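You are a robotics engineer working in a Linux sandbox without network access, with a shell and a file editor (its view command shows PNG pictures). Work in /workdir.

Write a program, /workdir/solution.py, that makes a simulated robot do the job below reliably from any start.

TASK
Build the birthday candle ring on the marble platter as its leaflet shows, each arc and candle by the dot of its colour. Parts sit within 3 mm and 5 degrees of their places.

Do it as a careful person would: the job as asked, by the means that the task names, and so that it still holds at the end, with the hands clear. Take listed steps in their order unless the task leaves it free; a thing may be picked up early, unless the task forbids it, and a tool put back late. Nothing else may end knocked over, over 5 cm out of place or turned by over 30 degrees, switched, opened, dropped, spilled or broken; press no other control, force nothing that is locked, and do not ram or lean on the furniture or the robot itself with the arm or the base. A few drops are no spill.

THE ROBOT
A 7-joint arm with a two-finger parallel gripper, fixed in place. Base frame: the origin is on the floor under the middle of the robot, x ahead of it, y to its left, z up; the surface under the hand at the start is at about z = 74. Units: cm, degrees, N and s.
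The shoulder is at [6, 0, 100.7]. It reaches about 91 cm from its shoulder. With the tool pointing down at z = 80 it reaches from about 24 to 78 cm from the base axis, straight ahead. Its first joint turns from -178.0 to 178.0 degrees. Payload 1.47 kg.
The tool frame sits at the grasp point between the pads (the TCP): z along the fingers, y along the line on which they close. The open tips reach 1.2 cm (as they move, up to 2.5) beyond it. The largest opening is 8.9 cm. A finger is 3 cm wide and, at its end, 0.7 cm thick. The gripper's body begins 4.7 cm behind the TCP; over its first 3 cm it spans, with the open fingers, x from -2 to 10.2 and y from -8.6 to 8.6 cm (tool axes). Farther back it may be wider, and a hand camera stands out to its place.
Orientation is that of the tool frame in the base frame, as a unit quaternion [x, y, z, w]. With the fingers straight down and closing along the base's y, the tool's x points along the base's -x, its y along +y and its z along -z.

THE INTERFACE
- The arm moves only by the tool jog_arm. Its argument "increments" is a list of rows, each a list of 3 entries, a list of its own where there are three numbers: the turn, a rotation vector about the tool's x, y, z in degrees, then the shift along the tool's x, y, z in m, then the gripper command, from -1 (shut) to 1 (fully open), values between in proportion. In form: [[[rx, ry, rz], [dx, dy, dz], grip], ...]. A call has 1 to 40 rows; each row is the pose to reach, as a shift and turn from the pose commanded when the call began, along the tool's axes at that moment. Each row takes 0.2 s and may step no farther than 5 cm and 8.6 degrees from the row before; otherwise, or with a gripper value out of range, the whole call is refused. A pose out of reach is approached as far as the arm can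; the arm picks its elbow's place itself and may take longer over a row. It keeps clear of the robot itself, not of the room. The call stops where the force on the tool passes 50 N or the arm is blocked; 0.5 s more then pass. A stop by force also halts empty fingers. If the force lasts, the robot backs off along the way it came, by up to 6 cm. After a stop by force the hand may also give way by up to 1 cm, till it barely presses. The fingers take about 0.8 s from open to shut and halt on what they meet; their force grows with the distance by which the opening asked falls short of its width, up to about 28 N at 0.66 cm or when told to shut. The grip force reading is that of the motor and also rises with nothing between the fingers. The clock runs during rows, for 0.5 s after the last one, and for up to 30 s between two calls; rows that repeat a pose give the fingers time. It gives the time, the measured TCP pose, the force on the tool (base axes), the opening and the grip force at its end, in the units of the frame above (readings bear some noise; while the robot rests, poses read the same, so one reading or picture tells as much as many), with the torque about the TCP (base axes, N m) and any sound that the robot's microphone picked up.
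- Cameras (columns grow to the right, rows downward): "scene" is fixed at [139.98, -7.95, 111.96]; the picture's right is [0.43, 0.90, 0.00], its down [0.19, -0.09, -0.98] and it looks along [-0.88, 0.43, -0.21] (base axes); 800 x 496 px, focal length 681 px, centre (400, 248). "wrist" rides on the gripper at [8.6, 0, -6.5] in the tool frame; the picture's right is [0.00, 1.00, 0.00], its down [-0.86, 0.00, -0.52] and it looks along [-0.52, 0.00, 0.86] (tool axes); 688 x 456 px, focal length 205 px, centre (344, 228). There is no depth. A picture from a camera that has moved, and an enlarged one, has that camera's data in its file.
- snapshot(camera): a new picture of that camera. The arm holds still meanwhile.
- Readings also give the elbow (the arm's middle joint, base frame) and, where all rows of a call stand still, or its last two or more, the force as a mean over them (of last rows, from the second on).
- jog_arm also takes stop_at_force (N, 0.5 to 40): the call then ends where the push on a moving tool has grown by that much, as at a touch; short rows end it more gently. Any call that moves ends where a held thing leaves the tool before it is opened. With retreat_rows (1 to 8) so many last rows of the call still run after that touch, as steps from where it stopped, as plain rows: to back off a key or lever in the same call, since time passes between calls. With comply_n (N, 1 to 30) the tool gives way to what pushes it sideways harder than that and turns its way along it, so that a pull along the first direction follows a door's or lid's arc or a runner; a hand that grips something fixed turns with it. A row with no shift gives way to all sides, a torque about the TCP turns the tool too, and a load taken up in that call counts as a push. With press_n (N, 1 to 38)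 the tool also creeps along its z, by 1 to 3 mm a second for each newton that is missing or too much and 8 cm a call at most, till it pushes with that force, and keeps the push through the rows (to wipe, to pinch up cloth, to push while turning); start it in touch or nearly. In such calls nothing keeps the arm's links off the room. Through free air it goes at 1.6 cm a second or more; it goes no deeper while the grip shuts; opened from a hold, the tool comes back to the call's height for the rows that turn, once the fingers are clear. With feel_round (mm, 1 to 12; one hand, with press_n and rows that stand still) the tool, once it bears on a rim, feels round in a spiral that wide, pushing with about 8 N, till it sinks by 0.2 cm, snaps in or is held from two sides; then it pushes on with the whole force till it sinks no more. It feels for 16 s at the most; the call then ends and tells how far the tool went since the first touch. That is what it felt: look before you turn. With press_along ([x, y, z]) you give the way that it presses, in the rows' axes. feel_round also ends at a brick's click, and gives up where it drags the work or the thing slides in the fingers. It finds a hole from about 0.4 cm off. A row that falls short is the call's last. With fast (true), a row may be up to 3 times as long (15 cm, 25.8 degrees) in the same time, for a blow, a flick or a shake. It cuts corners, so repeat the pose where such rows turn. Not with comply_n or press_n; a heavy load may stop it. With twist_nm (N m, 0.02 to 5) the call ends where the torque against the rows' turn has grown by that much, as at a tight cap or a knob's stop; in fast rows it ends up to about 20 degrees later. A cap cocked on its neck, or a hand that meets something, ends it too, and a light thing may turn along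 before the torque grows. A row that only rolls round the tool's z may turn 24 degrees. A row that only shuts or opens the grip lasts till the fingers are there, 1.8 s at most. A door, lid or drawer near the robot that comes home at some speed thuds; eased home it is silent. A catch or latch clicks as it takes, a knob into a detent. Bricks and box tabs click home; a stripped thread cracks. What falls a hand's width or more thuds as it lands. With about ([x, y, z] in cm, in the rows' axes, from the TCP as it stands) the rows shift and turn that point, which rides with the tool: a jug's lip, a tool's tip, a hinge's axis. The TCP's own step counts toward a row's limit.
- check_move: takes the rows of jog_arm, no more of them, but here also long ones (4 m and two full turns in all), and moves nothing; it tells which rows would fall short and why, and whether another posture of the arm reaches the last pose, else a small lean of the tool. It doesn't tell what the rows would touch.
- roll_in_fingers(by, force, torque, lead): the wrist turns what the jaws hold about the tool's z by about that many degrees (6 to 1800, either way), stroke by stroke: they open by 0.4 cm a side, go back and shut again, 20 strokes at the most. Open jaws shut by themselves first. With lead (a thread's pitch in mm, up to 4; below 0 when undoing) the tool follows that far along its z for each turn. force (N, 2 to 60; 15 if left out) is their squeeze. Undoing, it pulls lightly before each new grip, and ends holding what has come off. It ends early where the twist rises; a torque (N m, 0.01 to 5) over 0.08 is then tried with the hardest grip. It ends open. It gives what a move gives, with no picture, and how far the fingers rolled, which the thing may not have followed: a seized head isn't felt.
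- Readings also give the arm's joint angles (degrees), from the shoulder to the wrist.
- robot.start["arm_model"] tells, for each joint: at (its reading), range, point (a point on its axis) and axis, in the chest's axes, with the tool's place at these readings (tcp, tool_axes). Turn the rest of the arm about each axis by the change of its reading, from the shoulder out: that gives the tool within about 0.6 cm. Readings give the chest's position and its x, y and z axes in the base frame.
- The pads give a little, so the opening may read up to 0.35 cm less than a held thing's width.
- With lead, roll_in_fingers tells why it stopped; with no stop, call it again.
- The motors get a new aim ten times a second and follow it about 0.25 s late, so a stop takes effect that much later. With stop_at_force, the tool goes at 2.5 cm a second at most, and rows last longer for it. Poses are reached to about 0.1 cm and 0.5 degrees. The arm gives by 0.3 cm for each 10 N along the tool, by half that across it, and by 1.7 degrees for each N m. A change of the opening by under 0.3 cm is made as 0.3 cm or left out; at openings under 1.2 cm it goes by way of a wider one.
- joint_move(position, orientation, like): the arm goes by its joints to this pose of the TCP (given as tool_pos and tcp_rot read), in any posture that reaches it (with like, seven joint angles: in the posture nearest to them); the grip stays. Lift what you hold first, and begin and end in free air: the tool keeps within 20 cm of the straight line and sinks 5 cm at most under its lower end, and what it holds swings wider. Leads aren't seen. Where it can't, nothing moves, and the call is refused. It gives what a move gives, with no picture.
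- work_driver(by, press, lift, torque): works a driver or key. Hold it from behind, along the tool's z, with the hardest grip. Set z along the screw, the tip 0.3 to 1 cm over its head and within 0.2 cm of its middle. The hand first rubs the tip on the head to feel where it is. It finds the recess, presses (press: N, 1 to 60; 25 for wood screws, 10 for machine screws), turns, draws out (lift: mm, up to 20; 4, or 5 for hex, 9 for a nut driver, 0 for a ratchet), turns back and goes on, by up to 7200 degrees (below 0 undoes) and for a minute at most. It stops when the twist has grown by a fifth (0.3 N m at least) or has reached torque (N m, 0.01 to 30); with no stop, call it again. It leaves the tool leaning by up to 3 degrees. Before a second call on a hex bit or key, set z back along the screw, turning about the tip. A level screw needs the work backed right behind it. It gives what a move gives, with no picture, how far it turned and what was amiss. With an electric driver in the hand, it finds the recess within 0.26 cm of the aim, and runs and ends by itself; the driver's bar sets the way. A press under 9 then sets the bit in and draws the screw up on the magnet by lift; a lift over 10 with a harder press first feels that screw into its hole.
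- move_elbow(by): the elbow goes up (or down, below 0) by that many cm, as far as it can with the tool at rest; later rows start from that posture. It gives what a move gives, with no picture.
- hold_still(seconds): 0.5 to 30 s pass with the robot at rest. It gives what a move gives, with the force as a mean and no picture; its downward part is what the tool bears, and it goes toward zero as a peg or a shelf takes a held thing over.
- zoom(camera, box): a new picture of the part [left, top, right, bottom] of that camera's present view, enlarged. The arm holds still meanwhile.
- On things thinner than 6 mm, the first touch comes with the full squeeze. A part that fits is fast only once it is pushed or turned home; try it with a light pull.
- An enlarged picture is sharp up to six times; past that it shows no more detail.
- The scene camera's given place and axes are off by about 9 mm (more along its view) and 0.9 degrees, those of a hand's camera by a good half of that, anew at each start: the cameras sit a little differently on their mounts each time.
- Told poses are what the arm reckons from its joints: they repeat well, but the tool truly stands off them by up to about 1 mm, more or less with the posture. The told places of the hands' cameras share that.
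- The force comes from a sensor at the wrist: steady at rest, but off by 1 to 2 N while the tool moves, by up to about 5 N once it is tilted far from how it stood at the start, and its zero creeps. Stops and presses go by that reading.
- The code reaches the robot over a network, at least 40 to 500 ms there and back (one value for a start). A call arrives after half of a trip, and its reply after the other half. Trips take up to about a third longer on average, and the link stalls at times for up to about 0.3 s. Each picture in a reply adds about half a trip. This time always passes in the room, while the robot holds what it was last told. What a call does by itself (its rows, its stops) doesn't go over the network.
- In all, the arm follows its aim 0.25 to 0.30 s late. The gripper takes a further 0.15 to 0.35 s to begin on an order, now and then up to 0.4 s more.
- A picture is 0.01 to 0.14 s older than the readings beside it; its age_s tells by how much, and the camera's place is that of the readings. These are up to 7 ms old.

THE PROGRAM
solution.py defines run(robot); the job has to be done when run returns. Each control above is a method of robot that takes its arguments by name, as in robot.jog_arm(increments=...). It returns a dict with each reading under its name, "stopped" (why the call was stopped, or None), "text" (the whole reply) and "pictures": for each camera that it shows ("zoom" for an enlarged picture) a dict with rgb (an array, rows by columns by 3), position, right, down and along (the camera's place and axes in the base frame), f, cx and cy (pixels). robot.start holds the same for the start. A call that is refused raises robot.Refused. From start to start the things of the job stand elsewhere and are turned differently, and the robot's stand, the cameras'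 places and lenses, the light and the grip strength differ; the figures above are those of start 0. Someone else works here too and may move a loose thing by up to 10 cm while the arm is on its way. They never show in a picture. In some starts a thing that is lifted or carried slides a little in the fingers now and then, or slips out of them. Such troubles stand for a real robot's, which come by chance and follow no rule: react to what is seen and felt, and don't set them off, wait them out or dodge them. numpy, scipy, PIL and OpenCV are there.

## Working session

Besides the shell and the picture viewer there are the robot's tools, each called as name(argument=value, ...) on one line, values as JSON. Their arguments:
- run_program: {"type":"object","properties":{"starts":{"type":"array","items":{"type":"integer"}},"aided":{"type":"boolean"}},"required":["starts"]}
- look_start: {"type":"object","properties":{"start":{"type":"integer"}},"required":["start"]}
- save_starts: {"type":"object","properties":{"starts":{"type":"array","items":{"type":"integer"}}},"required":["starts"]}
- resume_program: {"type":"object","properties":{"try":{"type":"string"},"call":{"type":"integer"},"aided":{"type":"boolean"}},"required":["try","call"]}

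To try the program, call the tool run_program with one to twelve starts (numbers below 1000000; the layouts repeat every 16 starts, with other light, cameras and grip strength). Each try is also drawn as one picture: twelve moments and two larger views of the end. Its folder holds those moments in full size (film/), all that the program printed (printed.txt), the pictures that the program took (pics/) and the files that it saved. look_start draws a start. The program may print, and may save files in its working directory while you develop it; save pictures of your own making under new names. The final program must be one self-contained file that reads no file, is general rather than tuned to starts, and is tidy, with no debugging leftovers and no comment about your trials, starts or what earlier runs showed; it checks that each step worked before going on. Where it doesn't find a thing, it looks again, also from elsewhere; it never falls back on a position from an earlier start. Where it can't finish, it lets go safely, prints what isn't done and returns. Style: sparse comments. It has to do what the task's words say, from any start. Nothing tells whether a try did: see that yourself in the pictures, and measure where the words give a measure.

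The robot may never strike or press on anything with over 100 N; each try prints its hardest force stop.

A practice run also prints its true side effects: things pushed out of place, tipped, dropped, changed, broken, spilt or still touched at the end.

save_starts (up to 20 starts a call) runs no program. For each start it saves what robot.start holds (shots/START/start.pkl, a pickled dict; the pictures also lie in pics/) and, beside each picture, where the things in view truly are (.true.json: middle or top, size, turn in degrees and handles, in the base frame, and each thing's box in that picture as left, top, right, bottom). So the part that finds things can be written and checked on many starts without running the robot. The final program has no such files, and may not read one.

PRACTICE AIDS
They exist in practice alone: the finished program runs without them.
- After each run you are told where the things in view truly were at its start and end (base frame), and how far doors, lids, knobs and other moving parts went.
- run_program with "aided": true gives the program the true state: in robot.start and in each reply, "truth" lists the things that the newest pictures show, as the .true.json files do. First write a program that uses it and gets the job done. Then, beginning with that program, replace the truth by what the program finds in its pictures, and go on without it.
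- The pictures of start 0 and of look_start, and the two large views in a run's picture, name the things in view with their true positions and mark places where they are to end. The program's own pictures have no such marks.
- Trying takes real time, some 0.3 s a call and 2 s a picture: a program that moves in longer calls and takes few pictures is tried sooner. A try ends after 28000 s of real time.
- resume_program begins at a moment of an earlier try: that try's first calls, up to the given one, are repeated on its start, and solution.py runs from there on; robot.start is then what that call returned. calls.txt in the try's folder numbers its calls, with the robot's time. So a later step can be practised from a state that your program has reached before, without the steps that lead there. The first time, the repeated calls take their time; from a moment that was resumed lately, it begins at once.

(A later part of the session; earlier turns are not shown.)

```bash
cd /workdir && cat build.sh && ./build.sh final && wc solution.py && awk 'length>120{print FILENAME": "FNR}' solution.py; grep -n "log(\|keep(" solution.py; python3 -c "import solution; print('ok')"; python3 -m pyflakes solution.py 2>&1 | head
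```

```text
#!/bin/sh
# ./build.sh: with logging; ./build.sh final: without; ./build.sh drops '{"cup":4}': lets parts fall, for practice
cd /workdir; cat src/*.py dev/z_dev.py > dev/sol.py
if [ "$1" = final ]; then cat src/*.py | grep -vE '^\s*(log|keep)\(' > solution.py
elif [ "$1" = drops ]; then sed "s/DROPS = {}/DROPS = $2/" dev/sol.py > solution.py
elif [ "$1" = flips ]; then sed "s/FLIPS = {}/FLIPS = $2/" dev/sol.py > solution.py
else cp dev/sol.py solution.py; fi
 1733 10103 84830 solution.py
ok
python3.13: No module named pyflakes
```

```bash
cd /workdir && sed -n 1,520p solution.py
```

```text
"""Builds the birthday candle ring. Lengths are in cm, angles in degrees, poses are 4x4 matrices."""
import collections
import contextlib
import functools
import itertools

import cv2
import numpy as np
from scipy import ndimage
from scipy.optimize import least_squares
from scipy.spatial.transform import Rotation

Y, Z = np.eye(3)[1:]
NOMINAL_TABLE = 74.0
SHOULDER = np.array([6.0, 0.0, 100.7])
FULL_GAP = 8.9
COLOURS = ("yellow", "red", "blue", "green")


class Trouble(Exception):
    """A step that did not work."""


def first(pair):
    return pair[0]


# ---------------------------------------------------------------- geometry

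def frame(position=(0, 0, 0), rotation=None):
    pose = np.eye(4)
    pose[:3, 3] = position
    if rotation is not None:
        pose[:3, :3] = rotation
    return pose


def turn(vector):
    return Rotation.from_rotvec(vector, degrees=True).as_matrix()


def turn_vector(pose):
    return Rotation.from_matrix(pose[:3, :3]).as_rotvec(degrees=True)


def inverse(pose):
    return frame(-pose[:3, :3].T @ pose[:3, 3], pose[:3, :3].T)


def apply(pose, points):
    return np.asarray(points) @ pose[:3, :3].T + pose[:3, 3]


def shifted(pose, shift):
    return frame(pose[:3, 3] + shift, pose[:3, :3])


def norm(vectors):
    return np.linalg.norm(vectors, axis=-1)


def unit(vectors):
    return vectors / np.maximum(norm(vectors), 1e-9)[..., None]


def polar(angle, radius=1.0, z=0.0):
    angle = np.radians(angle)
    return np.stack(np.broadcast_arrays(radius * np.cos(angle), radius * np.sin(angle), z), -1)


def bearing(vector):
    return np.degrees(np.arctan2(vector[1], vector[0]))


def wrap(angle):
    return (angle + 180) % 360 - 180


def angle_between(a, b):
    return np.degrees(np.arctan2(norm(np.cross(a, b)), np.dot(a, b)))


def swing(a, b):
    """The shortest turn, as a vector, that takes direction a to direction b."""
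    axis = np.cross(a, b)
    return unit(axis if norm(axis) > 1e-9 else Y) * angle_between(a, b)


def lattice(*axes):
    return np.stack(np.meshgrid(*axes, indexing="ij"), -1).reshape(-1, len(axes))


def spread(reach, step):
    count = int(round(reach / step))
    return np.arange(-count, count + 1) * step


def azimuth(point):
    return bearing(point - SHOULDER)


def pointing_down(heading, lean=0.0):
    """Tool axes with the camera's side towards the heading, leaned about the closing line."""
    return turn(Z * heading) @ np.diag([1.0, -1.0, -1.0]) @ turn(Y * lean)


def upward(pose):
    """The steepest way up that lies in the plane of the pads."""
    return unit(Z - pose[2, 1] * pose[:3, 1])


def tilt_and_twist(pose):
    """Splits a tool pose into its tilt and the wrist's twist from facing away from the robot."""
    tilt = swing(-Z, pose[:3, 2])
    return tilt, wrap(bearing(turn(-tilt) @ pose[:3, 0]) - azimuth(pose[:3, 3]))


def blend(a, b, share):
    rotation = a[:3, :3] @ turn(share * turn_vector(inverse(a) @ b))
    return frame(a[:3, 3] + share * (b[:3, 3] - a[:3, 3]), rotation)


def straight(a, b, step):
    change = inverse(a) @ b
    count = int(max(norm(change[:3, 3]) / step, norm(turn_vector(change)) / 7.6)) + 1
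    return [blend(a, b, (i + 1) / count) for i in range(count)]


def sweep(a, b, step=3.0):
    """Poses from a to b that twist the wrist the way round which its joint allows."""
    (tilt_a, twist_a), (tilt_b, twist_b) = tilt_and_twist(a), tilt_and_twist(b)
    start, end = twist_a + azimuth(a[:3, 3]), twist_b + azimuth(b[:3, 3])
    shift = b[:3, 3] - a[:3, 3]
    count = int(max(norm(shift) / step, (abs(end - start) + norm(tilt_b - tilt_a)) / 7.5)) + 1
    return [frame(a[:3, 3] + s * shift,
                  turn(tilt_a + s * (tilt_b - tilt_a)) @ pointing_down(start + s * (end - start)))
            for s in np.arange(1, count + 1) / count]


def tip_reach(gap):
    """How far the fingertips stand beyond the TCP; they ride on links of 5.5 cm."""
    return np.sqrt(5.5 ** 2 - (gap / 2 - 0.894) ** 2) - 3.0


# ---------------------------------------------------------------- the arm

UPPER_ARM, FOREARM = 29.77, 35.12


def wrist(pose):
    outward = turn(swing(-Z, pose[:3, 2])) @ polar(azimuth(pose[:3, 3]))
    return pose[:3, 3] - 24.7 * pose[:3, 2] - 7.6 * outward


def plain_posture(pose):
    """Joint angles that keep the whole arm in the upright plane through the shoulder and the tool."""
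    heading, line = azimuth(pose[:3, 3]), wrist(pose) - SHOULDER
    rise, fall = (np.degrees(np.arccos(np.clip((a * a + line @ line - b * b) / (2 * a * norm(line)), -1, 1)))
                  for a, b in ((UPPER_ARM, FOREARM), (FOREARM, UPPER_ARM)))
    upper, fore = angle_between(Z, line) - rise - 10.2, angle_between(Z, line) + fall + 12.7
    hand = 90 + angle_between(polar(heading), pose[:3, 2])
    return [float(angle) for angle in (heading, upper, 0, fore - upper, 0, hand - fore, -tilt_and_twist(pose)[1])]


class Arm:
    """Moves the tool through poses given in the base frame."""

    def __init__(self, robot):
        self.robot = robot
        self.opening = FULL_GAP
        self._read(robot.start)
        self.aim = self.pose

    def _read(self, reply):
        self.reply, self.at_rest = reply, False
        self.pose = frame(reply["tool_pos"], Rotation.from_quat(reply["tcp_rot"]).as_matrix())
        self.gap = reply["finger_gap"]
        self.force = np.array(reply.get("mean force", reply["contact_force"]))

    def _rows(self, poses):
        grip = float(np.clip(2 * self.opening / FULL_GAP - 1, -1, 1))
        rows, vector = [], np.zeros(3)
        for step in inverse(self.aim) @ np.array(poses):
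            short_way = turn_vector(step)
            long_way = short_way - 360 * unit(short_way)
            vector = long_way if norm(long_way - vector) < norm(short_way - vector) else short_way
            rows.append([vector.tolist(), (step[:3, 3] / 100).tolist(), grip])
        return rows

    def follow(self, poses, **options):
        """Goes through the poses and tells whether it got to the last one."""
        size = 40 if all(norm(turn_vector(inverse(self.aim) @ pose)) < 80 for pose in poses) else 22
        for index in range(0, len(poses), size):
            batch = poses[index:index + size]
            self._read(self.robot.jog_arm(increments=self._rows(batch), **options))
            miss = inverse(batch[-1]) @ self.pose
            if self.reply["stopped"] or norm(miss[:3, 3]) > 0.8 or norm(turn_vector(miss)) > 3:
                self.aim = self.pose
                return False
            # Rows count from the commanded pose, which is not told: readings in free air keep it true.
            moved_freely = norm(self.force) < 2 and norm(batch[-1][:3, 3] - self.aim[:3, 3]) > 1
            self.aim = blend(batch[-1], self.pose, 0.4 if moved_freely else 0.0)
        return True

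    def line(self, pose, step=2.0, **options):
        return self.follow(straight(self.aim, pose, step), **options)

    def grip(self, opening):
        self.opening = opening
        self.follow([self.aim] * 3)

    def rest(self):
        """Lets the arm come to a standstill, since a picture is a little older than the pose told with it."""
        if not self.at_rest:
            self._read(self.robot.hold_still(seconds=0.5))
            self.at_rest = True

    def can_follow(self, poses):
        picks = np.unique(np.linspace(0, len(poses) - 1, 40).round().astype(int))
        try:
            reply = self.robot.check_move(increments=self._rows([poses[i] for i in picks]))
        except self.robot.Refused:
            return False
        return not str(reply.get("would fall short", "")).startswith("row")

    def swing_to(self, pose):
        """Goes by the joints, which also undoes any drift of the elbow; only for moves high in the air."""
        orientation = Rotation.from_matrix(pose[:3, :3]).as_quat().tolist()
        try:
            self._read(self.robot.joint_move(position=pose[:3, 3].tolist(), orientation=orientation,
                                             like=plain_posture(pose)))
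        except self.robot.Refused:
            return False
        arrived = not self.reply["stopped"]
        self.rest()
        self.aim = self.pose
        return arrived


# ---------------------------------------------------------------- shapes

def flat_distance(outline, holes=()):
    """Signed distance to a polygon with round holes, as a function of two coordinate arrays."""
    outline = np.asarray(outline, float)
    low, high = outline.min(0) - 3, outline.max(0) + 3
    cell = (high - low).max() / 900
    inside = np.zeros(((high - low) / cell).astype(int)[::-1] + 2, np.uint8)
    cv2.fillPoly(inside, [np.round((outline - low) / cell).astype(np.int32)], 1)
    for centre, radius in holes:
        cv2.circle(inside, np.round((centre[:2] - low) / cell).astype(int).tolist(), round(radius / cell), 0, -1)
    away, depth = (cv2.distanceTransform(mask, cv2.DIST_L2, 5) for mask in (1 - inside, inside))
    table = (cell * (away - depth)).astype(np.float16)

    def distance(a, b):
        near_a, near_b = np.clip(a, low[0], high[0]), np.clip(b, low[1], high[1])
        rows, columns = ((near_b - low[1]) / cell + 0.5).astype(int), ((near_a - low[0]) / cell + 0.5).astype(int)
        return table[rows, columns] + np.maximum(abs(a - near_a), abs(b - near_b))
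    return distance


def loft_edges(rings, first_cap=-Z):
    """Edges of a stack of rings, as rows of: start, end, and the normals of the two faces that meet there."""
    rings = np.asarray(rings)
    onward = np.roll(rings, -1, 1)
    faces = unit(np.cross((onward - rings)[:-1] + (onward - rings)[1:], rings[1:] - rings[:-1]))
    cap = np.broadcast_to(first_cap, rings[:1].shape)
    around = np.stack([rings, onward, np.concatenate([cap, faces]), np.concatenate([faces, -cap])], 2)
    between = np.stack([rings[:-1], rings[1:], np.roll(faces, 1, 1), faces], 2)
    return np.concatenate([around.reshape(-1, 4, 3), between.reshape(-1, 4, 3)])


def circles(profile, centre=(0, 0, 0)):
    return [polar(np.arange(0, 360, 7.5), radius, z) + centre for radius, z in profile]


class Shape:
    """A solid: points along its edges, for matching it to pictures, and its signed distance."""

    def __init__(self, edges, distance, bare=None):
        self.distance = distance
        lengths = norm(edges[:, 1] - edges[:, 0])
        counts = np.ceil(lengths / 0.25).astype(int)
        share = np.concatenate([(np.arange(n) + 0.5) / n for n in counts])[:, None]
        start, end, self.face_a, self.face_b = np.repeat(edges, counts, 0).transpose(1, 0, 2)
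        self.points = start + share * (end - start)
        self.tangents = unit(end - start)
        self.lengths = np.repeat(lengths / counts, counts)
        self.sharp = (self.face_a * self.face_b).sum(1) < 0.78
        self.bare = bare(self.points) if bare else np.zeros(len(self.points), bool)
        self.middle = (self.points.min(0) + self.points.max(0)) / 2
        self.radius = norm(self.points - self.middle).max()
        self.skin = self.points[np.unique(np.round(self.points / 0.45), axis=0, return_index=True)[1]]


def turned_shape(profile, bare=None):
    flat = flat_distance(profile + [(-radius, z) for radius, z in profile[::-1]])
    return Shape(loft_edges(circles(profile)), lambda p: flat(np.hypot(p[..., 0], p[..., 1]), p[..., 2]), bare)


def slab_shape(outline, height, chamfer, holes=()):
    outline = np.array([(point[0], point[1], 0) for point in outline], float)
    normals = np.cross(unit(np.roll(outline, -1, 0) - outline), Z)
    before = np.roll(normals, 1, 0)
    inset = outline - chamfer * (normals + before) / (1 + (normals * before).sum(1))[:, None]
    edges = [loft_edges([inset, outline + chamfer * Z, outline + (height - chamfer) * Z, inset + height * Z])]
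    for centre, r in holes:
        bore = [(r + 0.12, height), (r, height - 0.12), (r, 0.12), (r + 0.12, 0)]
        edges.append(loft_edges(circles(bore, centre), Z))
    flat = flat_distance(outline[:, :2], holes)

    def distance(p):
        side, level = flat(p[..., 0], p[..., 1]), abs(p[..., 2] - height / 2) - height / 2
        return np.where((side > 0) & (level > 0), np.hypot(side, level), np.maximum(side, level))
    return Shape(np.concatenate(edges), distance)


def board_shape(length, width, height):
    return slab_shape(np.array([(-1, -1), (1, -1), (1, 1), (-1, 1)]) * (length / 2, width / 2), height, 0.08)


RING_INNER, RING_MIDDLE, RING_OUTER = 5.6, 7.7, 9.8
MARBLE_TOP, HUB_TOP, DOT_CIRCLE, PIN_FROM_DOT = 2.0, 3.2, 4.2, 27.0
LEAFLET_LEAN, LEAFLET_WIDTH, LEAFLET_HEIGHT = 30.0, 42.0, 30.6

ARC = slab_shape(
    [*polar(np.linspace(0.15, 89.85, 25), RING_OUTER), (0.03, 8.2), (-1.3, 8.6), (-1.3, 6.8), (0.03, 7.2),
     *polar(np.linspace(89.7, 0.3, 19), RING_INNER), (7.14, 0.03), (6.73, 1.35), (8.67, 1.35), (8.26, 0.03)],
    2.0, 0.08, [(polar(45, RING_MIDDLE), 0.82), (polar(45 + PIN_FROM_DOT, RING_MIDDLE), 0.34)])
CUP = turned_shape([(0.7, 0), (0.8, 0.1), (0.79, 1.3), (1.15, 1.3), (1.6, 1.63), (1.56, 1.7), (1.1, 1.5),
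                    (0.8, 1.5), (0.8, 2.7), (0.675, 2.7), (0.575, 2.57), (0.57, 0.4)])
STEM = turned_shape([(0.49, 0), (0.59, 0.1), (0.59, 1.1), (1.08, 1.1), (1.4, 1.82), (1.3, 3.0), (0.9, 5.0),
                     (0.4, 5.0), (0.4, 5.8), (0.31, 5.9)], bare=lambda p: np.hypot(p[:, 0], p[:, 1]) < 0.62)
HAT = turned_shape([(2.38, 0), (2.49, 0.3), (2.46, 1.1), (2.08, 1.75), (1.2, 2.25), (0.2, 2.4)])
CANDLE = turned_shape([(0.44, 0), (0.53, 0.1), (0.535, 2.3), (0.6, 3.0), (0.57, 8.8), (0.19, 10.0)])
WICK = turned_shape([(0.1, 10.0), (0.1, 10.8)])
MARBLE = turned_shape([(10.8, 0), (10.8, 1.8), (10.55, MARBLE_TOP)])
HUB = turned_shape([(5.5, MARBLE_TOP), (5.5, 3.08), (5.38, HUB_TOP), (0.71, HUB_TOP), (0.61, 3.1), (0.61, 2.05)])
PIN = turned_shape([(0.3, 0), (0.3, 1.3), (0.2, 1.4)])
DOT = turned_shape([(0.85, 0), (0.85, 0.02)])
RACK = board_shape(10.4, 25.0, 2.0)
LEAFLET = board_shape(LEAFLET_HEIGHT, LEAFLET_WIDTH + 4, 2.0)

PAINTS = COLOURS + ("wood", "cream")
SHAPES = {"arc": ARC, "cup": CUP, "stem": STEM, "hat": HAT, "candle": CANDLE, "wick": WICK, "marble": MARBLE,
          "hub": HUB, "pin": PIN, "dot": DOT, "rack": RACK, "leaflet": LEAFLET}


class Thing:
    def __init__(self, kind, paint, pose):
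        self.kind, self.paint, self.pose = kind, paint, pose
        self.shape = SHAPES[kind]

    def at(self, pose):
        return Thing(self.kind, self.paint, pose)

    @property
    def middle(self):
        return apply(self.pose, self.shape.middle)

    @property
    def skin(self):
        return apply(self.pose, self.shape.skin)

    @property
    def tilt(self):
        return angle_between(self.pose[:3, 2], Z)

    def distance(self, points):
        return self.shape.distance(apply(inverse(self.pose), points))


def hand_boxes(gap):
    """The hand as boxes (low and high corner) in the tool frame; the first four are the fingers."""
    tip, y = tip_reach(gap), gap / 2
    one_side = [((-1.52, y, tip - 4.0), (1.52, y + 0.7, tip)),
                ((-1.0, y + 0.3, tip - 4.0), (1.0, y + 1.25, tip - 0.75)),
                ((-1.4, y + 0.3, tip - 5.1), (1.4, y + 2.1, tip - 3.7)),
                ((-1.4, 0.6 * y, -4.7), (1.4, y + 3.4, tip - 4.5)),
                ((-0.8, y + 2.0, tip - 9.5), (0.8, 0.8 * y + 5.2, tip - 5.4 - 0.2 * y))]
    boxes = [np.sort(np.array(box) * (1, side, 1), 0) for box in one_side for side in (1, -1)]
    return np.array(boxes + [((-2.5, -5.2, -8.0), (2.5, 5.2, -4.7)),
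                             ((-3.7, -5.2, -15.5), (3.7, 5.2, -8.0)),
                             ((-5.9, -2.0, -12.2), (-3.7, 2.0, -8.0)),
                             ((3.7, -0.6, -12.8), (7.5, 0.6, -9.0)),
                             ((7.5, -1.4, -10.0), (11.0, 1.4, -6.4)),
                             ((-4.8, -4.8, -27.0), (4.8, 4.8, -15.5))])


@functools.lru_cache(maxsize=64)
def hand_skin(gap):
    """Points on the hand, and the extra room that each of them is to be given."""
    points, extra = [], []
    for index, (low, high) in enumerate(hand_boxes(gap)):
        spacing, room = (0.4, 0.0) if index < 4 else (0.8, 0.35) if index < 11 else (1.4, 0.7)
        grid = lattice(*[np.linspace(a, b, int((b - a) / spacing) + 2) for a, b in zip(low, high)])
        grid = grid[(np.isclose(grid, low) | np.isclose(grid, high)).any(1)]
        points.append(grid)
        extra.append(np.full(len(grid), room))
    return np.concatenate(points), np.concatenate(extra)


# ---------------------------------------------------------------- pictures

MOUNT = frame((8.544, -0.047, -6.516), turn(Y * -31.12) @ turn(Z * 90))
RAY_STEPS = 0.1 * 1.17 ** np.arange(30)
OPPONENT_COLOURS = np.float32([[0.3, 0.4, 0.3], [1.2, -1.2, 0], [0.9, 0.9, -1.8]])


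def ramp(value, zero, one):
    return np.clip((value - zero) / (one - zero), 0, 1)


class Lens:
    """What is learnt about a camera: its offset on the mount and its colour cast."""

    def __init__(self):
        self.offset = np.eye(4)
        self.white = None


class View:
    """One picture. The tool's pose need not be given where it is of the hand camera."""

    def __init__(self, picture, lens, gap, tool=None):
        axes = Rotation.from_matrix(np.array([picture["right"], picture["down"], picture["along"]]).T)
        self.told = frame(picture["position"], axes.as_matrix())
        self.tool = self.told @ inverse(MOUNT) if tool is None else tool
        self.lens, self.gap, self.rgb = lens, gap, np.asarray(picture["rgb"], np.uint8)
        self.focal, self.centre = picture["f"], np.array([picture["cx"], picture["cy"]]) - 0.5
        self.size = np.array(self.rgb.shape[1::-1])

    @property
    def eye(self):
        return self.told @ self.lens.offset

    def gain(self):
        white = self.lens.white
        if white is None:
            pixels = self.rgb[::4, ::4].reshape(-1, 3).astype(float)
            paleness = 3 * pixels.min(1) - 2 * pixels.max(1) - 255 * (pixels.max(1) > 250)
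            white = np.median(pixels[paleness >= np.percentile(paleness, 75)], 0) + 1e-3
        return np.float32(white.mean() / white / 170 / 256)

    def smooth(self):
        return cv2.GaussianBlur(self.rgb.astype(np.uint16) * 256, (0, 0), 0.7)

    def contrast_at(self, pixels):
        colours = cv2.remap(self.smooth, np.float32(pixels), None, cv2.INTER_LINEAR, borderMode=cv2.BORDER_REPLICATE)
        return colours * self.gain @ OPPONENT_COLOURS.T

    def paints(self):
        """For each of PAINTS, how much each pixel looks like it, from 0 to 255. Brass counts as yellow."""
        hue, saturation, value = cv2.split(cv2.cvtColor(self.smooth * self.gain, cv2.COLOR_RGB2HSV))
        hue = (hue + 60) % 360 - 60
        vivid = ramp(saturation, 0.25, 0.4) * ramp(value * saturation, 0.04, 0.09)
        warm = vivid * ramp(hue, 13, 19) * ramp(hue, 72, 62)
        golden = ramp(hue + 50 * np.maximum(saturation - 0.62, 0), 31.5, 35.5)
        cream = (ramp(saturation, 0.05, 0.09) * ramp(saturation, 0.38, 0.3) * ramp(value, 0.25, 0.35)
                 * ramp(hue, 12, 22) * ramp(hue, 75, 60))
        green = ramp(saturation, 0.16, 0.28) * ramp(value * saturation, 0.025, 0.05) * ramp(abs(hue - 130), 35, 25)
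        paints = (warm * golden, vivid * ramp(abs(hue), 17, 11), vivid * ramp(abs(hue - 229), 12, 9), green,
                  warm * (1 - golden), cv2.morphologyEx(cream, cv2.MORPH_OPEN, np.ones((3, 3))))
        return np.stack([cv2.convertScaleAbs(paint, alpha=255) for paint in paints])

    def forget_colours(self):
        for name in ("gain", "smooth", "paints"):
            vars(self).pop(name, None)

    def project(self, points):
        local = apply(inverse(self.eye), points)
        pixels = local[..., :2] / np.maximum(local[..., 2:], 1e-3) * self.focal + self.centre
        return np.clip(pixels, -1e4, 1e4)

    def rays(self, pixels):
        flat = (np.asarray(pixels, float) - self.centre) / self.focal
        return unit(np.concatenate([flat, np.ones_like(flat[..., :1])], -1) @ self.eye[:3, :3].T)

    def on_level(self, pixels, z):
        rays, origin = self.rays(pixels), self.eye[:3, 3]
        return origin + rays * (z - origin[2]) / np.minimum(rays[..., 2:], -1e-3)

    def within(self, pixels, border=2):
        return ((pixels >= border) & (pixels <= self.size - 1 - border)).all(-1)

    def cells(self, pixels):
        index = np.clip(pixels + 0.5, 0, self.size - 1).astype(int)
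        return index[..., 1], index[..., 0]

    def paint_at(self, paint, pixels):
        return self.paints[(paint, *self.cells(pixels))] / np.float32(255)

    def behind_hand(self, points, margin=0.06):
        to_tool = inverse(self.tool)
        origin = apply(to_tool, self.eye[:3, 3])
        rays = (apply(to_tool, points) - origin)[:, None, None] + 1e-9
        boxes = hand_boxes(self.gap)[:11] + np.array([-margin, margin])[:, None]
        crossings = (boxes - origin) / rays
        enter, leave = crossings.min(2).max(2), crossings.max(2).min(2)
        return ((enter < leave) & (enter > 0) & (enter < 1)).any(1)

    def open_pixels(self):
        width, height = self.size
        grid = lattice(np.arange(4, height, 8), np.arange(4, width, 8))[:, ::-1]
        hidden = self.behind_hand(self.eye[:3, 3] + 50 * self.rays(grid), 0.2)
        coarse = hidden.reshape(-1, len(range(4, width, 8))).astype(np.uint8)
        return cv2.resize(coarse, (int(width), int(height)), interpolation=cv2.INTER_NEAREST) == 0

    def sees(self, points, things):
        """Which points lie in the picture with neither the hand nor one of the things before them."""
        seen = self.within(self.project(points)) & ~self.behind_hand(points)
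        back = unit(self.eye[:3, 3] - points)
        for thing in things:
            offset, radius = thing.middle - points, thing.shape.radius
            along = (offset * back).sum(1)
            near = np.flatnonzero(seen & (norm(offset - np.maximum(along, 0)[:, None] * back) < radius))
            if not len(near):
```

```bash
cd /workdir && sed -n 520,1030p solution.py
```

```text
            if not len(near):
                continue
            start, way = apply(inverse(thing.pose), points[near]), back[near] @ thing.pose[:3, :3]
            travel = np.maximum(along[near] - radius, 0.15)
            for _ in range(14):
                distance = thing.shape.distance(start + way * travel[:, None])
                seen[near[distance < 0]] = False
                travel += np.maximum(distance, 0) + 0.12
        return seen


# ---------------------------------------------------------------- matching shapes to pictures

def outline(thing, view, count):
    """Points on the edges that the thing shows: place, outward direction, paint, and whether on its rim."""
    shape = thing.shape
    back = unit(apply(inverse(thing.pose), view.eye[:3, 3]) - shape.points)
    front_a, front_b = (shape.face_a * back).sum(1) > 0, (shape.face_b * back).sum(1) > 0
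    grazed = front_a != front_b
    weight = shape.lengths * norm(np.cross(shape.tangents, back))
    total = np.cumsum(weight * (grazed + 0.4 * (front_a & front_b & shape.sharp)))
    index = np.unique(np.searchsorted(total, (np.arange(count) + 0.5) / count * total[-1]))
    points, back = shape.points[index], back[index]
    outward = unit(np.cross(shape.tangents[index], back))
    outward *= np.sign((outward * (shape.face_a + shape.face_b)[index]).sum(1) + 1e-9)[:, None]
    ray = back[:, None] * RAY_STEPS[RAY_STEPS < 2 * shape.radius, None]
    shown = shape.distance((points + 0.04 * outward)[:, None] + ray).min(1) > 0
    rim = grazed[index] & (shape.distance((points + 0.08 * outward)[:, None] - ray).min(1) > 0)
    paint = np.where(shape.bare[index], PAINTS.index("wood"), PAINTS.index(thing.paint))
    return apply(thing.pose, points[shown]), outward[shown] @ thing.pose[:3, :3].T, paint[shown], rim[shown]


def rim_scores(thing, shifts, views, others, band):
    """For each shift of the thing, how well its paint lies just inside its rim and not just outside."""
    total, weight = np.zeros(len(shifts)), 0.3
    for view in views:
        points, outward, paint, rim = outline(thing, view, 110)
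        seen = rim & view.sees(points, others)
        if seen.sum() < 5:
            continue
        moved = points[seen] + shifts[:, None]
        inner, outer = (view.paint_at(paint[seen], view.project(moved + s * outward[seen])) for s in (-band, band))
        total += (inner - 0.8 * outer).sum(1) / rim.sum()
        weight += seen.sum() / rim.sum()
    return total / weight


Edges = collections.namedtuple("Edges", "points outward offset weight pixel rim painted")


def find_edges(thing, view, others, reach):
    """Looks across each edge of the thing's outline for the edge in the picture."""
    count = int(np.clip(110 * thing.shape.radius, 60, 260))
    points, outward, paint, rim = outline(thing, view, count)
    seen = view.sees(points, others)
    if seen.sum() < 4:
        return None
    points, outward, paint, rim = points[seen], outward[seen], paint[seen], rim[seen]
    pixels = view.project(points)
    across = (view.project(points + 0.01 * outward) - pixels) / 0.01
    pixel, across = 1 / norm(across), unit(across)
    span = np.maximum(reach / pixel, 2.0)
    stride = max(0.5, np.median(span) / 25)
    half = max(1, round(1 / stride))
    steps = spread(np.median(span) * 1.3 + 4 * half * stride, stride)
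    line = pixels[:, None] + across[:, None] * steps[:, None]
    aside = (across[:, ::-1] * (1, -1) * np.clip(0.03 / pixel, 0.5, 2.0)[:, None])[:, None]
    colour = sum(view.contrast_at(line + side * aside) for side in (-1, 0, 1)) / 3
    change = norm(ndimage.gaussian_filter1d(colour, 0.8 * half, axis=1, order=1, mode="nearest")) * 3 * half
    own = ndimage.uniform_filter1d(view.paint_at(paint[:, None], line), 2 * half - 1, axis=1)
    inner, outer = np.roll(own, 2 * half, 1), np.roll(own, -2 * half, 1)
    before, after = np.roll(change, 1, 1), np.roll(change, -1, 1)
    merit = change / (change + 0.12) * np.where(rim[:, None], 0.1 + inner * (1.1 - 0.8 * outer), 0.4)
    merit *= (change >= before) & (change > after) & (change > 0.035) & (abs(steps) <= 1.3 * span[:, None])
    merit[:, :2 * half] = merit[:, -2 * half:] = 0
    best = np.arange(len(points)), (merit * np.exp(-0.5 * (steps / span[:, None]) ** 2)).argmax(1)
    fine = 0.5 * (before - after)[best] / np.minimum((before + after - 2 * change)[best], -1e-6)
    offset = (steps[best[1]] + stride * np.clip(fine, -0.5, 0.5)) * pixel
    weight = merit[best] * (rim | (span * pixel < 0.16))
    return Edges(points, outward, offset, weight, pixel, rim, inner[best])


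def gather_edges(things, views, others, reach):
    found = [find_edges(thing, view, [other for other in others if other is not thing], reach)
             for view in views for thing in things if thing.paint]
    found = [edges for edges in found if edges]
    return Edges(*map(np.concatenate, zip(*found))) if found else None


def agreement(edges):
    """The share of a rim that the pictures confirm."""
    if edges is None:
        return 0.0
    close = np.exp(-0.5 * (edges.offset / np.maximum(0.05, 1.1 * edges.pixel)) ** 2)
    return float((close * ramp(edges.weight, 0.02, 0.16))[edges.rim].sum() / (edges.rim.sum() + 2))


def fit(things, views, others, freedom, reach=0.5, about=None):
    """Moves the things, as one body, onto their edges in the views and returns the agreement.

    freedom: the spread allowed in three shifts and three turns, in the frame `about`."""
    about = frame(things[0].middle) if about is None else about
    stiffness = np.diag(1 / np.square(np.concatenate([freedom[:3], np.radians(freedom[3:])])))
    starts, change = [inverse(about) @ thing.pose for thing in things], np.zeros(6)
    for span in [r for r in (1.2, 0.8, 0.8, 0.5, 0.5, 0.3, 0.2, 0.12, 0.08, 0.07) if r <= reach]:
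        edges = gather_edges(things, views, others, span)
        if edges is None:
            return 0.0
        outward = edges.outward @ about[:3, :3]
        slopes = np.hstack([outward, np.cross(apply(inverse(about), edges.points) - change[:3], outward)])
        trust = edges.weight / np.hypot(0.05, 1.5 * edges.pixel) ** 2
        step = np.zeros(6)
        for softness in (1.0, 0.6, 0.35, 0.25):
            misfit = (edges.offset - slopes @ step) / np.maximum(softness * span, 0.7 * edges.pixel)
            weighted = slopes.T * trust / (1 + misfit ** 2) ** 2
            step = np.linalg.solve(weighted @ slopes + stiffness, weighted @ edges.offset - stiffness @ change)
        change += step
        for thing, start in zip(things, starts):
            thing.pose = about @ frame(change[:3], turn(np.degrees(change[3:]))) @ start
    return agreement(gather_edges(things, views, others, 0.1))


def fit_part(thing, views, others, freedom, reach, about=None):
    """Like fit, but also tries an arc further round its own circle, where its long edges match just as well."""
    start, best = thing.pose, (-1.0, thing.pose)
    for angle in (0, -6, 6, -12, 12) if thing.kind == "arc" else (0,):
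        thing.pose = start @ frame(rotation=turn(Z * angle))
        best = max(best, (fit([thing], views, others, freedom, reach, about), thing.pose), key=first)
        if not 0.25 < best[0] < 0.76:
            break
    score, thing.pose = best
    return score


def align(view, things, others, freedom, reach):
    """Corrects the camera's offset so that the things, whose places are known, meet their edges."""
    copies = [thing.at(thing.pose) for thing in things]
    about = frame(things[0].middle, turn(swing(Z, things[0].middle - view.eye[:3, 3])))
    score = fit(copies, [view], copies + others, freedom, reach, about)
    view.lens.offset = inverse(view.told) @ things[0].pose @ inverse(copies[0].pose) @ view.eye
    return score


def align_roughly(view, things):
    shifts = lattice(spread(6, 0.4), spread(6, 0.4)) @ view.eye[:3, :2].T
    scores = sum(rim_scores(thing, shifts, [view], [], 0.4) for thing in things if thing.paint)
    view.lens.offset = inverse(view.told) @ shifted(view.eye, -shifts[np.argmax(scores)])


def find_dots(view, z):
    """The middles of the hub's four dots, in the order of COLOURS, or None."""
    blobs = []
    for paint in range(4):
        mask = ((view.paints[paint] > 127) & view.open_pixels).astype(np.uint8)
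        blobs.append([])
        for contour in cv2.findContours(mask, cv2.RETR_LIST, cv2.CHAIN_APPROX_NONE)[0]:
            if len(contour) < 7 or not view.within(contour).all():
                continue
            rim = view.on_level(contour[:, 0], z)
            m, pixel = cv2.moments(rim[:, :2].astype(np.float32)), norm(np.diff(rim, axis=0)).mean()
            if max(0.15, 0.7 - 2.5 * pixel) < np.sqrt(m["m00"] / np.pi) < 1.1 and m["nu20"] + m["nu02"] < 0.18:
                blobs[-1].append((m["m10"] / m["m00"], m["m01"] / m["m00"], z))
    square = DOT_CIRCLE * np.array([2 ** 0.5] * 4 + [2, 2])
    best, least = None, 0.06
    for dots in map(np.array, itertools.product(*blobs)):
        ratios = np.sort([norm(a - b) for a, b in itertools.combinations(dots, 2)]) / square
        error = np.ptp(ratios) / 2 + abs(ratios.mean() - 1) / 3
        between = view.project(dots.mean(0) + (dots - dots.mean(0)) @ turn(Z * 45))
        if error < least and view.paint_at(PAINTS.index("wood"), between).mean() > 0.4:
            best, least = dots, error
    return best


def platter_from(dots):
    """The platter's pose, with x towards the first dot, and each dot's angle on it."""
    angles = np.array([bearing(dot - dots.mean(0)) for dot in dots])
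    return frame(dots.mean(0) - Z * HUB_TOP, turn(Z * angles[0])), np.round(wrap(angles - angles[0]) / 90) * 90


def calibrate(lens, sightings):
    """Solves for the camera's offset and the platter's pose from (view, dot pixels) pairs.

    Returns that pose, each dot's angle on the platter and each view's remaining error."""
    view, pixels = sightings[0]
    rough, angles = platter_from(view.on_level(pixels, NOMINAL_TABLE + HUB_TOP))
    noise = np.array([0.015 + 0.3 * norm(v.eye[:3, 3] - rough[:3, 3]) / v.focal for v, _ in sightings])

    def misses(values):
        lens.offset = frame(values[:3], turn(values[3:6]))
        places = values[6:9] + polar(values[9] + angles, DOT_CIRCLE, HUB_TOP + 0.02)
        return np.array([(v.project(places) - seen) / v.focal * norm(v.eye[:3, 3] - places.mean(0))
                         for v, seen in sightings])

    def costs(values):
        return np.hstack([(misses(values).T / noise).ravel(), values[:6] / 0.7, (values[8] - NOMINAL_TABLE) / 0.3])

    values = least_squares(costs, [0] * 6 + [*rough[:3, 3], bearing(rough[:3, 0])], loss="soft_l1").x
    return frame(values[6:9], turn(Z * values[9])), angles, norm(misses(values)).mean(1)


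def table_white(views, centre):
    ring = centre + polar(np.arange(0, 360, 4), 13)
    return np.median(np.vstack([view.rgb[view.cells(view.project(ring))][view.sees(ring, [])] for view in views]), 0)


# ---------------------------------------------------------------- searching the table

CELL = 0.5
TILT_STEPS = {"cup": 30, "stem": 20, "hat": 36, "candle": 10}
FIXED = 1e-3
ON_LEVEL = (1, 1, FIXED, FIXED, FIXED, 10)
IN_HOLE = (1, 1, FIXED, 10, 10, FIXED)
UPRIGHT = (1, 1, 1, FIXED, FIXED, 15)
ANY_WAY = (1, 1, 1, 15, 15, 15)
FOOT_HEIGHTS = {"cup": (0.0, 0.7, 2.0), "stem": (0.0, 0.9), "hat": (0.0, 2.0), "candle": (0.0, 0.55, 2.0, 3.1)}


def orientations(kind):
    """The turns to try for a kind: the upright ones, and all others."""
    if kind not in TILT_STEPS:
        level = [turn(Z * yaw) for yaw in range(0, 360, 6)]
        leaning = [turn(polar(side, 20)) @ yaw for side in range(0, 360, 60) for yaw in level[::2]]
        on_edge = [yaw @ turn(Y * 90) @ turn(Z * spin) for spin in (-60, -45, -30, 135) for yaw in level[::2]]
        return level, leaning + on_edge if kind == "arc" else []
    step = TILT_STEPS[kind]
    return [np.eye(3)], [turn(Z * yaw) @ turn(Y * tilt) for tilt in range(step, 181, step) for yaw in
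                         np.linspace(0, 360, int(360 / step * np.sin(np.radians(tilt))) + 1, endpoint=False)]


@functools.lru_cache(maxsize=None)
def probes(kind):
    """Points within a shape's outline, the deepest one first, and points a little outside it."""
    shape = SHAPES[kind]
    points = np.random.default_rng(0).uniform(shape.points.min(0) - 1.4, shape.points.max(0) + 1.4, (6000, 3))
    distance = shape.distance(points)
    deepest, inside = points[np.argmin(distance + 0.05 * norm(points - shape.middle))], points[distance < -0.15]
    if kind == "cup":
        deepest, inside = shape.middle, 0.2 * shape.middle + 0.8 * points[distance < 0]
    return np.vstack([deepest, inside[:50]]), points[abs(distance - 1.1) < 0.25][:70]


def settle(thing, level):
    """Sets a thing that nearly stands on a known surface squarely on it; returns the freedom that it has there."""
    height = min(FOOT_HEIGHTS.get(thing.kind, (0.0,)), key=lambda h: abs(level + h - thing.pose[2, 3]))
    rise = level + height - thing.pose[2, 3]
    if thing.kind == "candle" and thing.tilt < 25 and abs(rise) < 0.5:
        thing.pose = shifted(thing.pose, thing.pose[:3, 2] * rise)
        return IN_HOLE
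    if thing.tilt > (9 if thing.kind in ("cup", "hat") else 4) or abs(rise) > 0.3:
        return ANY_WAY
    rotation = turn(swing(thing.pose[:3, 2], Z)) @ thing.pose[:3, :3]
    thing.pose = frame((*(thing.middle - rotation @ thing.shape.middle)[:2], level + height), rotation)
    return ON_LEVEL


def rest_on(thing, level):
    """Makes a thing that nearly touches the table touch it."""
    gap = thing.skin[:, 2].min() - level
    if gap < 0.15:
        thing.pose = shifted(thing.pose, -Z * gap)


def fit_at_rest(thing, views, others, level):
    freedom = settle(thing, level)
    fit([thing], views, others, freedom, 0.3, frame(thing.pose[:3, 3]) if freedom is IN_HOLE else None)
    rest_on(thing, level)


def turned_over(thing):
    return thing.at(thing.pose @ frame(2 * Z * thing.shape.middle, turn(polar(45, 180))))


def best_views(thing, views, count):
    def merit(view):
        return view.sees(thing.skin[::9], []).mean() * view.focal / norm(view.eye[:3, 3] - thing.middle)
    return sorted(views, key=merit, reverse=True)[:count]


def moved_platter(platter, views):
    """The rough pose of a platter that has been pushed from its place."""
    hub, dots = platter[1], [thing for thing in platter if thing.kind == "dot"]
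    shifts = lattice(spread(12, 0.4), spread(12, 0.4), [0])
    place = shifted(hub.pose, shifts[rim_scores(hub, shifts, views, [], 0.4).argmax()])

    def dots_shown(pose):
        moved = [dot.at(pose @ inverse(hub.pose) @ dot.pose) for dot in dots]
        return sum(rim_scores(dot, np.zeros((1, 3)), views, [], 0.3)[0] for dot in moved)
    return max((place @ frame(rotation=turn(Z * yaw)) for yaw in range(0, 360, 4)), key=dots_shown)


class Search:
    """Finds things in the cells over the table on whose paint several views agree."""

    def __init__(self, views, centre, reach, known):
        self.views, self.level, self.known, self.doubts = views, centre[2], [], []
        axes = spread(reach, CELL), spread(reach, CELL), np.arange(0, 14, CELL)
        self.corner = centre + [axis[0] for axis in axes]
        self.votes = np.zeros((len(PAINTS), *map(len, axes)), np.float32)
        for layer in range(1, len(axes[2])):
            places, votes, seen = centre + lattice(*axes[:2], [CELL * layer]), 0, 0
            for view in views:
                pixels = view.project(places)
                shown = view.within(pixels) & view.open_pixels[view.cells(pixels)]
                votes, seen = votes + shown * view.paint_at(slice(None), pixels), seen + shown
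            self.votes[..., layer] = (votes / np.maximum(seen, 2.5)).reshape(self.votes.shape[:3])
        self.floor = np.zeros(self.votes.shape[1:3])
        for paint in self.votes[:len(COLOURS)]:
            bulky = ndimage.binary_opening(paint[..., 1] > 0.6, np.ones((17, 17)))
            paint[ndimage.binary_dilation(bulky, iterations=2)] = 0
        for thing in known:
            self.accept(thing)

    def erase(self, thing):
        """Clears a thing's paint round it, and all paint in the marble, or on and behind the leaflet."""
        for name, paint in zip(PAINTS, self.votes):
            if thing.paint in (name, None):
                cells = np.argwhere(paint > 0.3)
                local = apply(inverse(thing.pose), self.corner + CELL * cells)
                if thing.kind == "leaflet":
                    local[:, 2] = np.maximum(local[:, 2] - 0.5, 0)
                paint[tuple(cells[thing.shape.distance(local) < (0.1 if thing.kind == "marble" else 0.7)].T)] = 0

    def accept(self, thing):
        self.known.append(thing)
        self.erase(thing)
        if thing.kind in ("rack", "marble", "hub", "arc", "stem"):
            columns = self.corner + CELL * lattice(*map(np.arange, self.floor.shape), [0])
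            under = thing.distance(columns + Z * (thing.middle[2] - self.level)).reshape(self.floor.shape) < 1
            self.floor[under] = np.maximum(self.floor[under], thing.skin[:, 2].max() - self.level)

    def placings(self, kind, paint, rotations, near=None):
        """For each turn, the pose that covers the paint best, as (score, pose), the best first."""
        votes = self.votes[PAINTS.index(paint)]
        cells = np.argwhere(votes > 0.5)
        if near is not None:
            cells = cells[norm(self.corner + CELL * cells - near) < SHAPES[kind].radius + 1]
        inside, outside = probes(kind)
        result = []
        for rotation in rotations:
            foot = CELL * cells[:, 2] + ((SHAPES[kind].skin - inside[0]) @ rotation[2]).min()
            resting = cells[(foot > -0.7) & (foot < self.floor[cells[:, 0], cells[:, 1]] + 0.7)]
            if not len(resting):
                continue
            offsets = np.round((np.vstack([inside, outside]) - inside[0]) @ rotation.T / CELL).astype(int)
            found = np.array([votes.take(np.ravel_multi_index((resting + offset).T, votes.shape, mode="clip"))
                              for offset in offsets])
            scores = found[:len(inside)].mean(0) - found[len(inside):].mean(0)
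            place = self.corner + CELL * resting[scores.argmax()]
            result.append((scores.max(), frame(place - rotation @ inside[0], rotation)))
        return sorted(result, key=first, reverse=True)

    def judge(self, thing, views):
        """Fits the thing, at first upright if it is so, and returns how likely that is, with the fitted thing."""
        best = 0.0, thing
        for freedom, favour in ((UPRIGHT, 0.03), (ANY_WAY, 0.0))[int(thing.tilt > 1):]:
            thing = thing.at(thing.pose)
            score = fit_part(thing, views, self.known, freedom, 0.8)
            witnesses = sum(agreement(gather_edges([thing], [view], self.known, 0.1)) > 0.4 for view in views)
            score = score * min(1, witnesses / 3) + favour + 0.05 * (thing.tilt < 20)
            best = max(best, (score * self.rests(thing), thing), key=first)
            if best[0] > 0.86:
                break
        return best

    def refine(self, kind, paint, placings):
        """The best fit that starts from one of the placings, as (agreement, thing)."""
        things = [Thing(kind, paint, pose) for _, pose in placings]
        views = best_views(things[0], self.views, 6)
        shifts = lattice(*[spread(0.6, 0.3)] * 3)
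        ranked = []
        for thing in things:
            scores = rim_scores(thing, shifts, views, self.known, 0.3)
            ranked.append((scores.max(), thing.at(shifted(thing.pose, shifts[scores.argmax()]))))
        ranked.sort(key=first, reverse=True)
        best = max((self.judge(thing, views) for _, thing in ranked[:3]), key=first)
        if best[0] > 0.3 and (best[1].tilt > 25 or best[0] < 0.86 and kind != "rack"):
            best = max(best, self.judge(turned_over(best[1]), views), key=first)
        return best

    def rests(self, thing):
        """Whether the thing touches the table or another thing, without being sunk into one."""
        skin = thing.skin
        gaps = [skin[:, 2].min() - self.level]
        for other in self.known:
            if other.kind == thing.kind and norm(other.middle - thing.middle) < 1.2:
                return False
            in_hole = other.kind == "leaflet" or other.kind == "rack" and thing.tilt < 25 and gaps[0] > 0.1
            gaps.append(max(other.distance(skin).min(), 0 if in_hole else -1))
        return abs(min(gaps)) < 0.4 or thing.kind == "candle" and thing.tilt < 25 and abs(gaps[0]) < 1

    def candidate(self, kind, paint):
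        """The best fit at the likeliest place that is left, as (agreement, thing), or None."""
        upright, tilted = orientations(kind)
        placings = self.placings(kind, paint, upright)[:2]
        fits = [self.refine(kind, paint, placings)] if placings else []
        if not fits or fits[0][0] < 0.78 or fits[0][1].tilt > 15:
            near = apply(placings[0][1], probes(kind)[0][0]) if placings and kind == "cup" else None
            others = self.placings(kind, paint, tilted, near)[:48 if kind == "cup" else 20]
            fits += [self.refine(kind, paint, others)] if others else []
            placings = sorted(placings + others, key=first, reverse=True)
        if not fits:
            return None
        self.erase(Thing(kind, paint, placings[0][1]))
        return max(fits, key=first)

    def recount(self, paint):
        """Counts the votes for a paint anew, allowing for what the known things hide or account for."""
        index = PAINTS.index(paint)
        cells = np.argwhere(self.votes[index] > 0.2)
        places, votes, seen = self.corner + CELL * cells, 0.0, 0.0
        for view in self.views:
            shown, beyond = view.sees(places, self.known), places + 10 * unit(places - view.eye[:3, 3])
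            unexplained = view.sees(beyond, [thing for thing in self.known if thing.paint == paint])
            votes = votes + shown * view.paint_at(index, view.project(places)) * np.where(unexplained, 1.0, 0.4)
            seen = seen + shown
        self.votes[index][tuple(cells.T)] = votes / np.maximum(seen, 2.5)

    def find(self, kind, paint):
        """A thing of that kind and paint. If none is sure, the likeliest fits are noted as doubts."""
        untouched, found = self.votes[PAINTS.index(paint)].copy(), []
        for attempt in range(10):
            if attempt == 3:
                self.votes[PAINTS.index(paint)] = untouched
                self.recount(paint)
            found += filter(None, [self.candidate(kind, paint)])
            if found and found[-1][0] > 0.75:
                break
        self.votes[PAINTS.index(paint)] = untouched
        score, thing = max(found, key=first, default=(0.0, None))
        if score < 0.58:
            self.doubts += list(dict.fromkeys([thing, found[0][1]])) if found else []
            return None
        fit_at_rest(thing, best_views(thing, self.views, 6), self.known, self.level)
        self.accept(thing)
        return thing


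def textured_points(views):
    """Places where features that two views share lie."""
    sift, matcher = cv2.SIFT_create(contrastThreshold=0.02), cv2.BFMatcher(crossCheck=True)
    features = []
    for view in views:
        keys, marks = sift.detectAndCompute(cv2.cvtColor(view.rgb, cv2.COLOR_RGB2GRAY), np.uint8(view.open_pixels))
        if len(keys) > 10:
            features.append((view.eye[:3, 3], view.rays([key.pt for key in keys]), marks))
    points = [np.zeros((0, 3))]
    for (eye_a, rays_a, marks_a), (eye_b, rays_b, marks_b) in itertools.combinations(features, 2):
        matches = [match for match in matcher.match(marks_a, marks_b) if match.distance < 260]
        a, b = rays_a[[m.queryIdx for m in matches]], rays_b[[m.trainIdx for m in matches]]
        normal = np.cross(a, b)
        along = (np.cross(eye_b - eye_a, b) * normal).sum(1) / np.maximum(norm(normal) ** 2, 1e-9)
        meet = (abs(unit(normal) @ (eye_b - eye_a)) < 0.25) & (norm(normal) > 0.2) & (along > 10)
        points.append((eye_a + a * along[:, None])[meet])
    return np.concatenate(points)


def densest(points, axis, width):
    """The most points that lie in a slice of that width across the axis."""
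    points = points[np.argsort(points[:, axis])]
    counts = np.searchsorted(points[:, axis], points[:, axis] + width) - np.arange(len(points))
    return points[counts.argmax():][:counts.max()] if len(points) else points


def find_leaflet(views, centre):
    """The leaning leaflet, from the plane in which most of the printed features lie, or None."""
    points = np.unique(np.round((textured_points(views) - centre) / 0.2), axis=0) * 0.2
    points = points[(abs(points[:, 2] - 15) < 12) & (abs(norm(points[:, :2]) - 38) < 26)]
    most, best = 30, None
    for yaw in azimuth(centre) + spread(75, 1):
        rotation = turn(Z * yaw) @ turn(Y * (LEAFLET_LEAN - 90))
        local = densest(densest(points @ rotation, 2, 0.7), 1, LEAFLET_WIDTH - 2)
        if len(local) > most:
            most, best = len(local), (rotation, local)
    if best is None:
        return None
    rotation, local = best
    face = rotation @ (0, np.percentile(local[:, 1], (1, 99)).mean(), np.median(local[:, 2]))
    face += rotation[:, 0] * (LEAFLET_HEIGHT / 2 - face[2] / rotation[2, 0])
    return Thing("leaflet", None, frame(centre + face - 1.8 * rotation[:, 2], rotation))


# ---------------------------------------------------------------- planning

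# Places to grip: width between the pads, height on the part, least height of the fingertips, extra cost.
Site = collections.namedtuple("Site", "width height lowest cost")
SITES = {"arc": [Site(4.39, 1.7, 1.3, 0), Site(4.45, 0.0, -np.inf, 3), Site(2.05, 1.0, -np.inf, 0)],
         "stem": [Site(2.8, 1.88, 1.25, 0), Site(2.75, 2.8, 1.25, 2), Site(0.8, 5.65, 5.08, 3)],
         "hat": [Site(4.98, 0.8, 0.16, 0), Site(4.98, 0.8, -np.inf, 2)],
         "cup": [Site(1.6, 2.45, 1.84, 0), Site(3.2, 1.63, -np.inf, 4)],
         "candle": [Site(1.2, 6.5, 4.9, 0), Site(1.2, 5.2, 3.0, 1), Site(1.2, 8.3, 6.0, 1)]}
MOST_TILT = 68
# Tilt and spin with which a part is laid down, so that it settles as near to upright as can be.
RESTS = {"arc": [(0, 0), (55, -45), (55, 135), (50, 45), (50, -135), (62, 45), (62, -135), (180, 45)],
         "stem": [(95, 0)], "hat": [(0, 0), (48, 0), (56, 0)], "cup": [(66, 0), (125, 0)], "candle": [(90, 0)]}
JOINT_DEPTHS = {"arc": 2.0, "stem": 1.1, "hat": 0.9, "cup": 1.3, "candle": 2.3}
WRIST_SKIN = 7.5 * unit(lattice(*[np.linspace(-1, 1, 4)] * 3))
ROLLING_ROOM = polar(np.arange(0, 360, 20)[:, None], np.array([0, 3, 6])).reshape(-1, 3)
# hold is the tool's pose in the part's frame, put its pose with the part at the target.
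Plan = collections.namedtuple("Plan", "cost site hold opening target put")


class World:
    """What is known of the things on the table."""

    def __init__(self):
        self.platter, self.fixtures, self.loose = [], [], []
        self.dot_angles, self.seated = {}, {}
        self.table = np.zeros((0, 2))

    def set_platter(self, pose, angles):
        self.dot_angles = dict(zip(COLOURS, angles))
```

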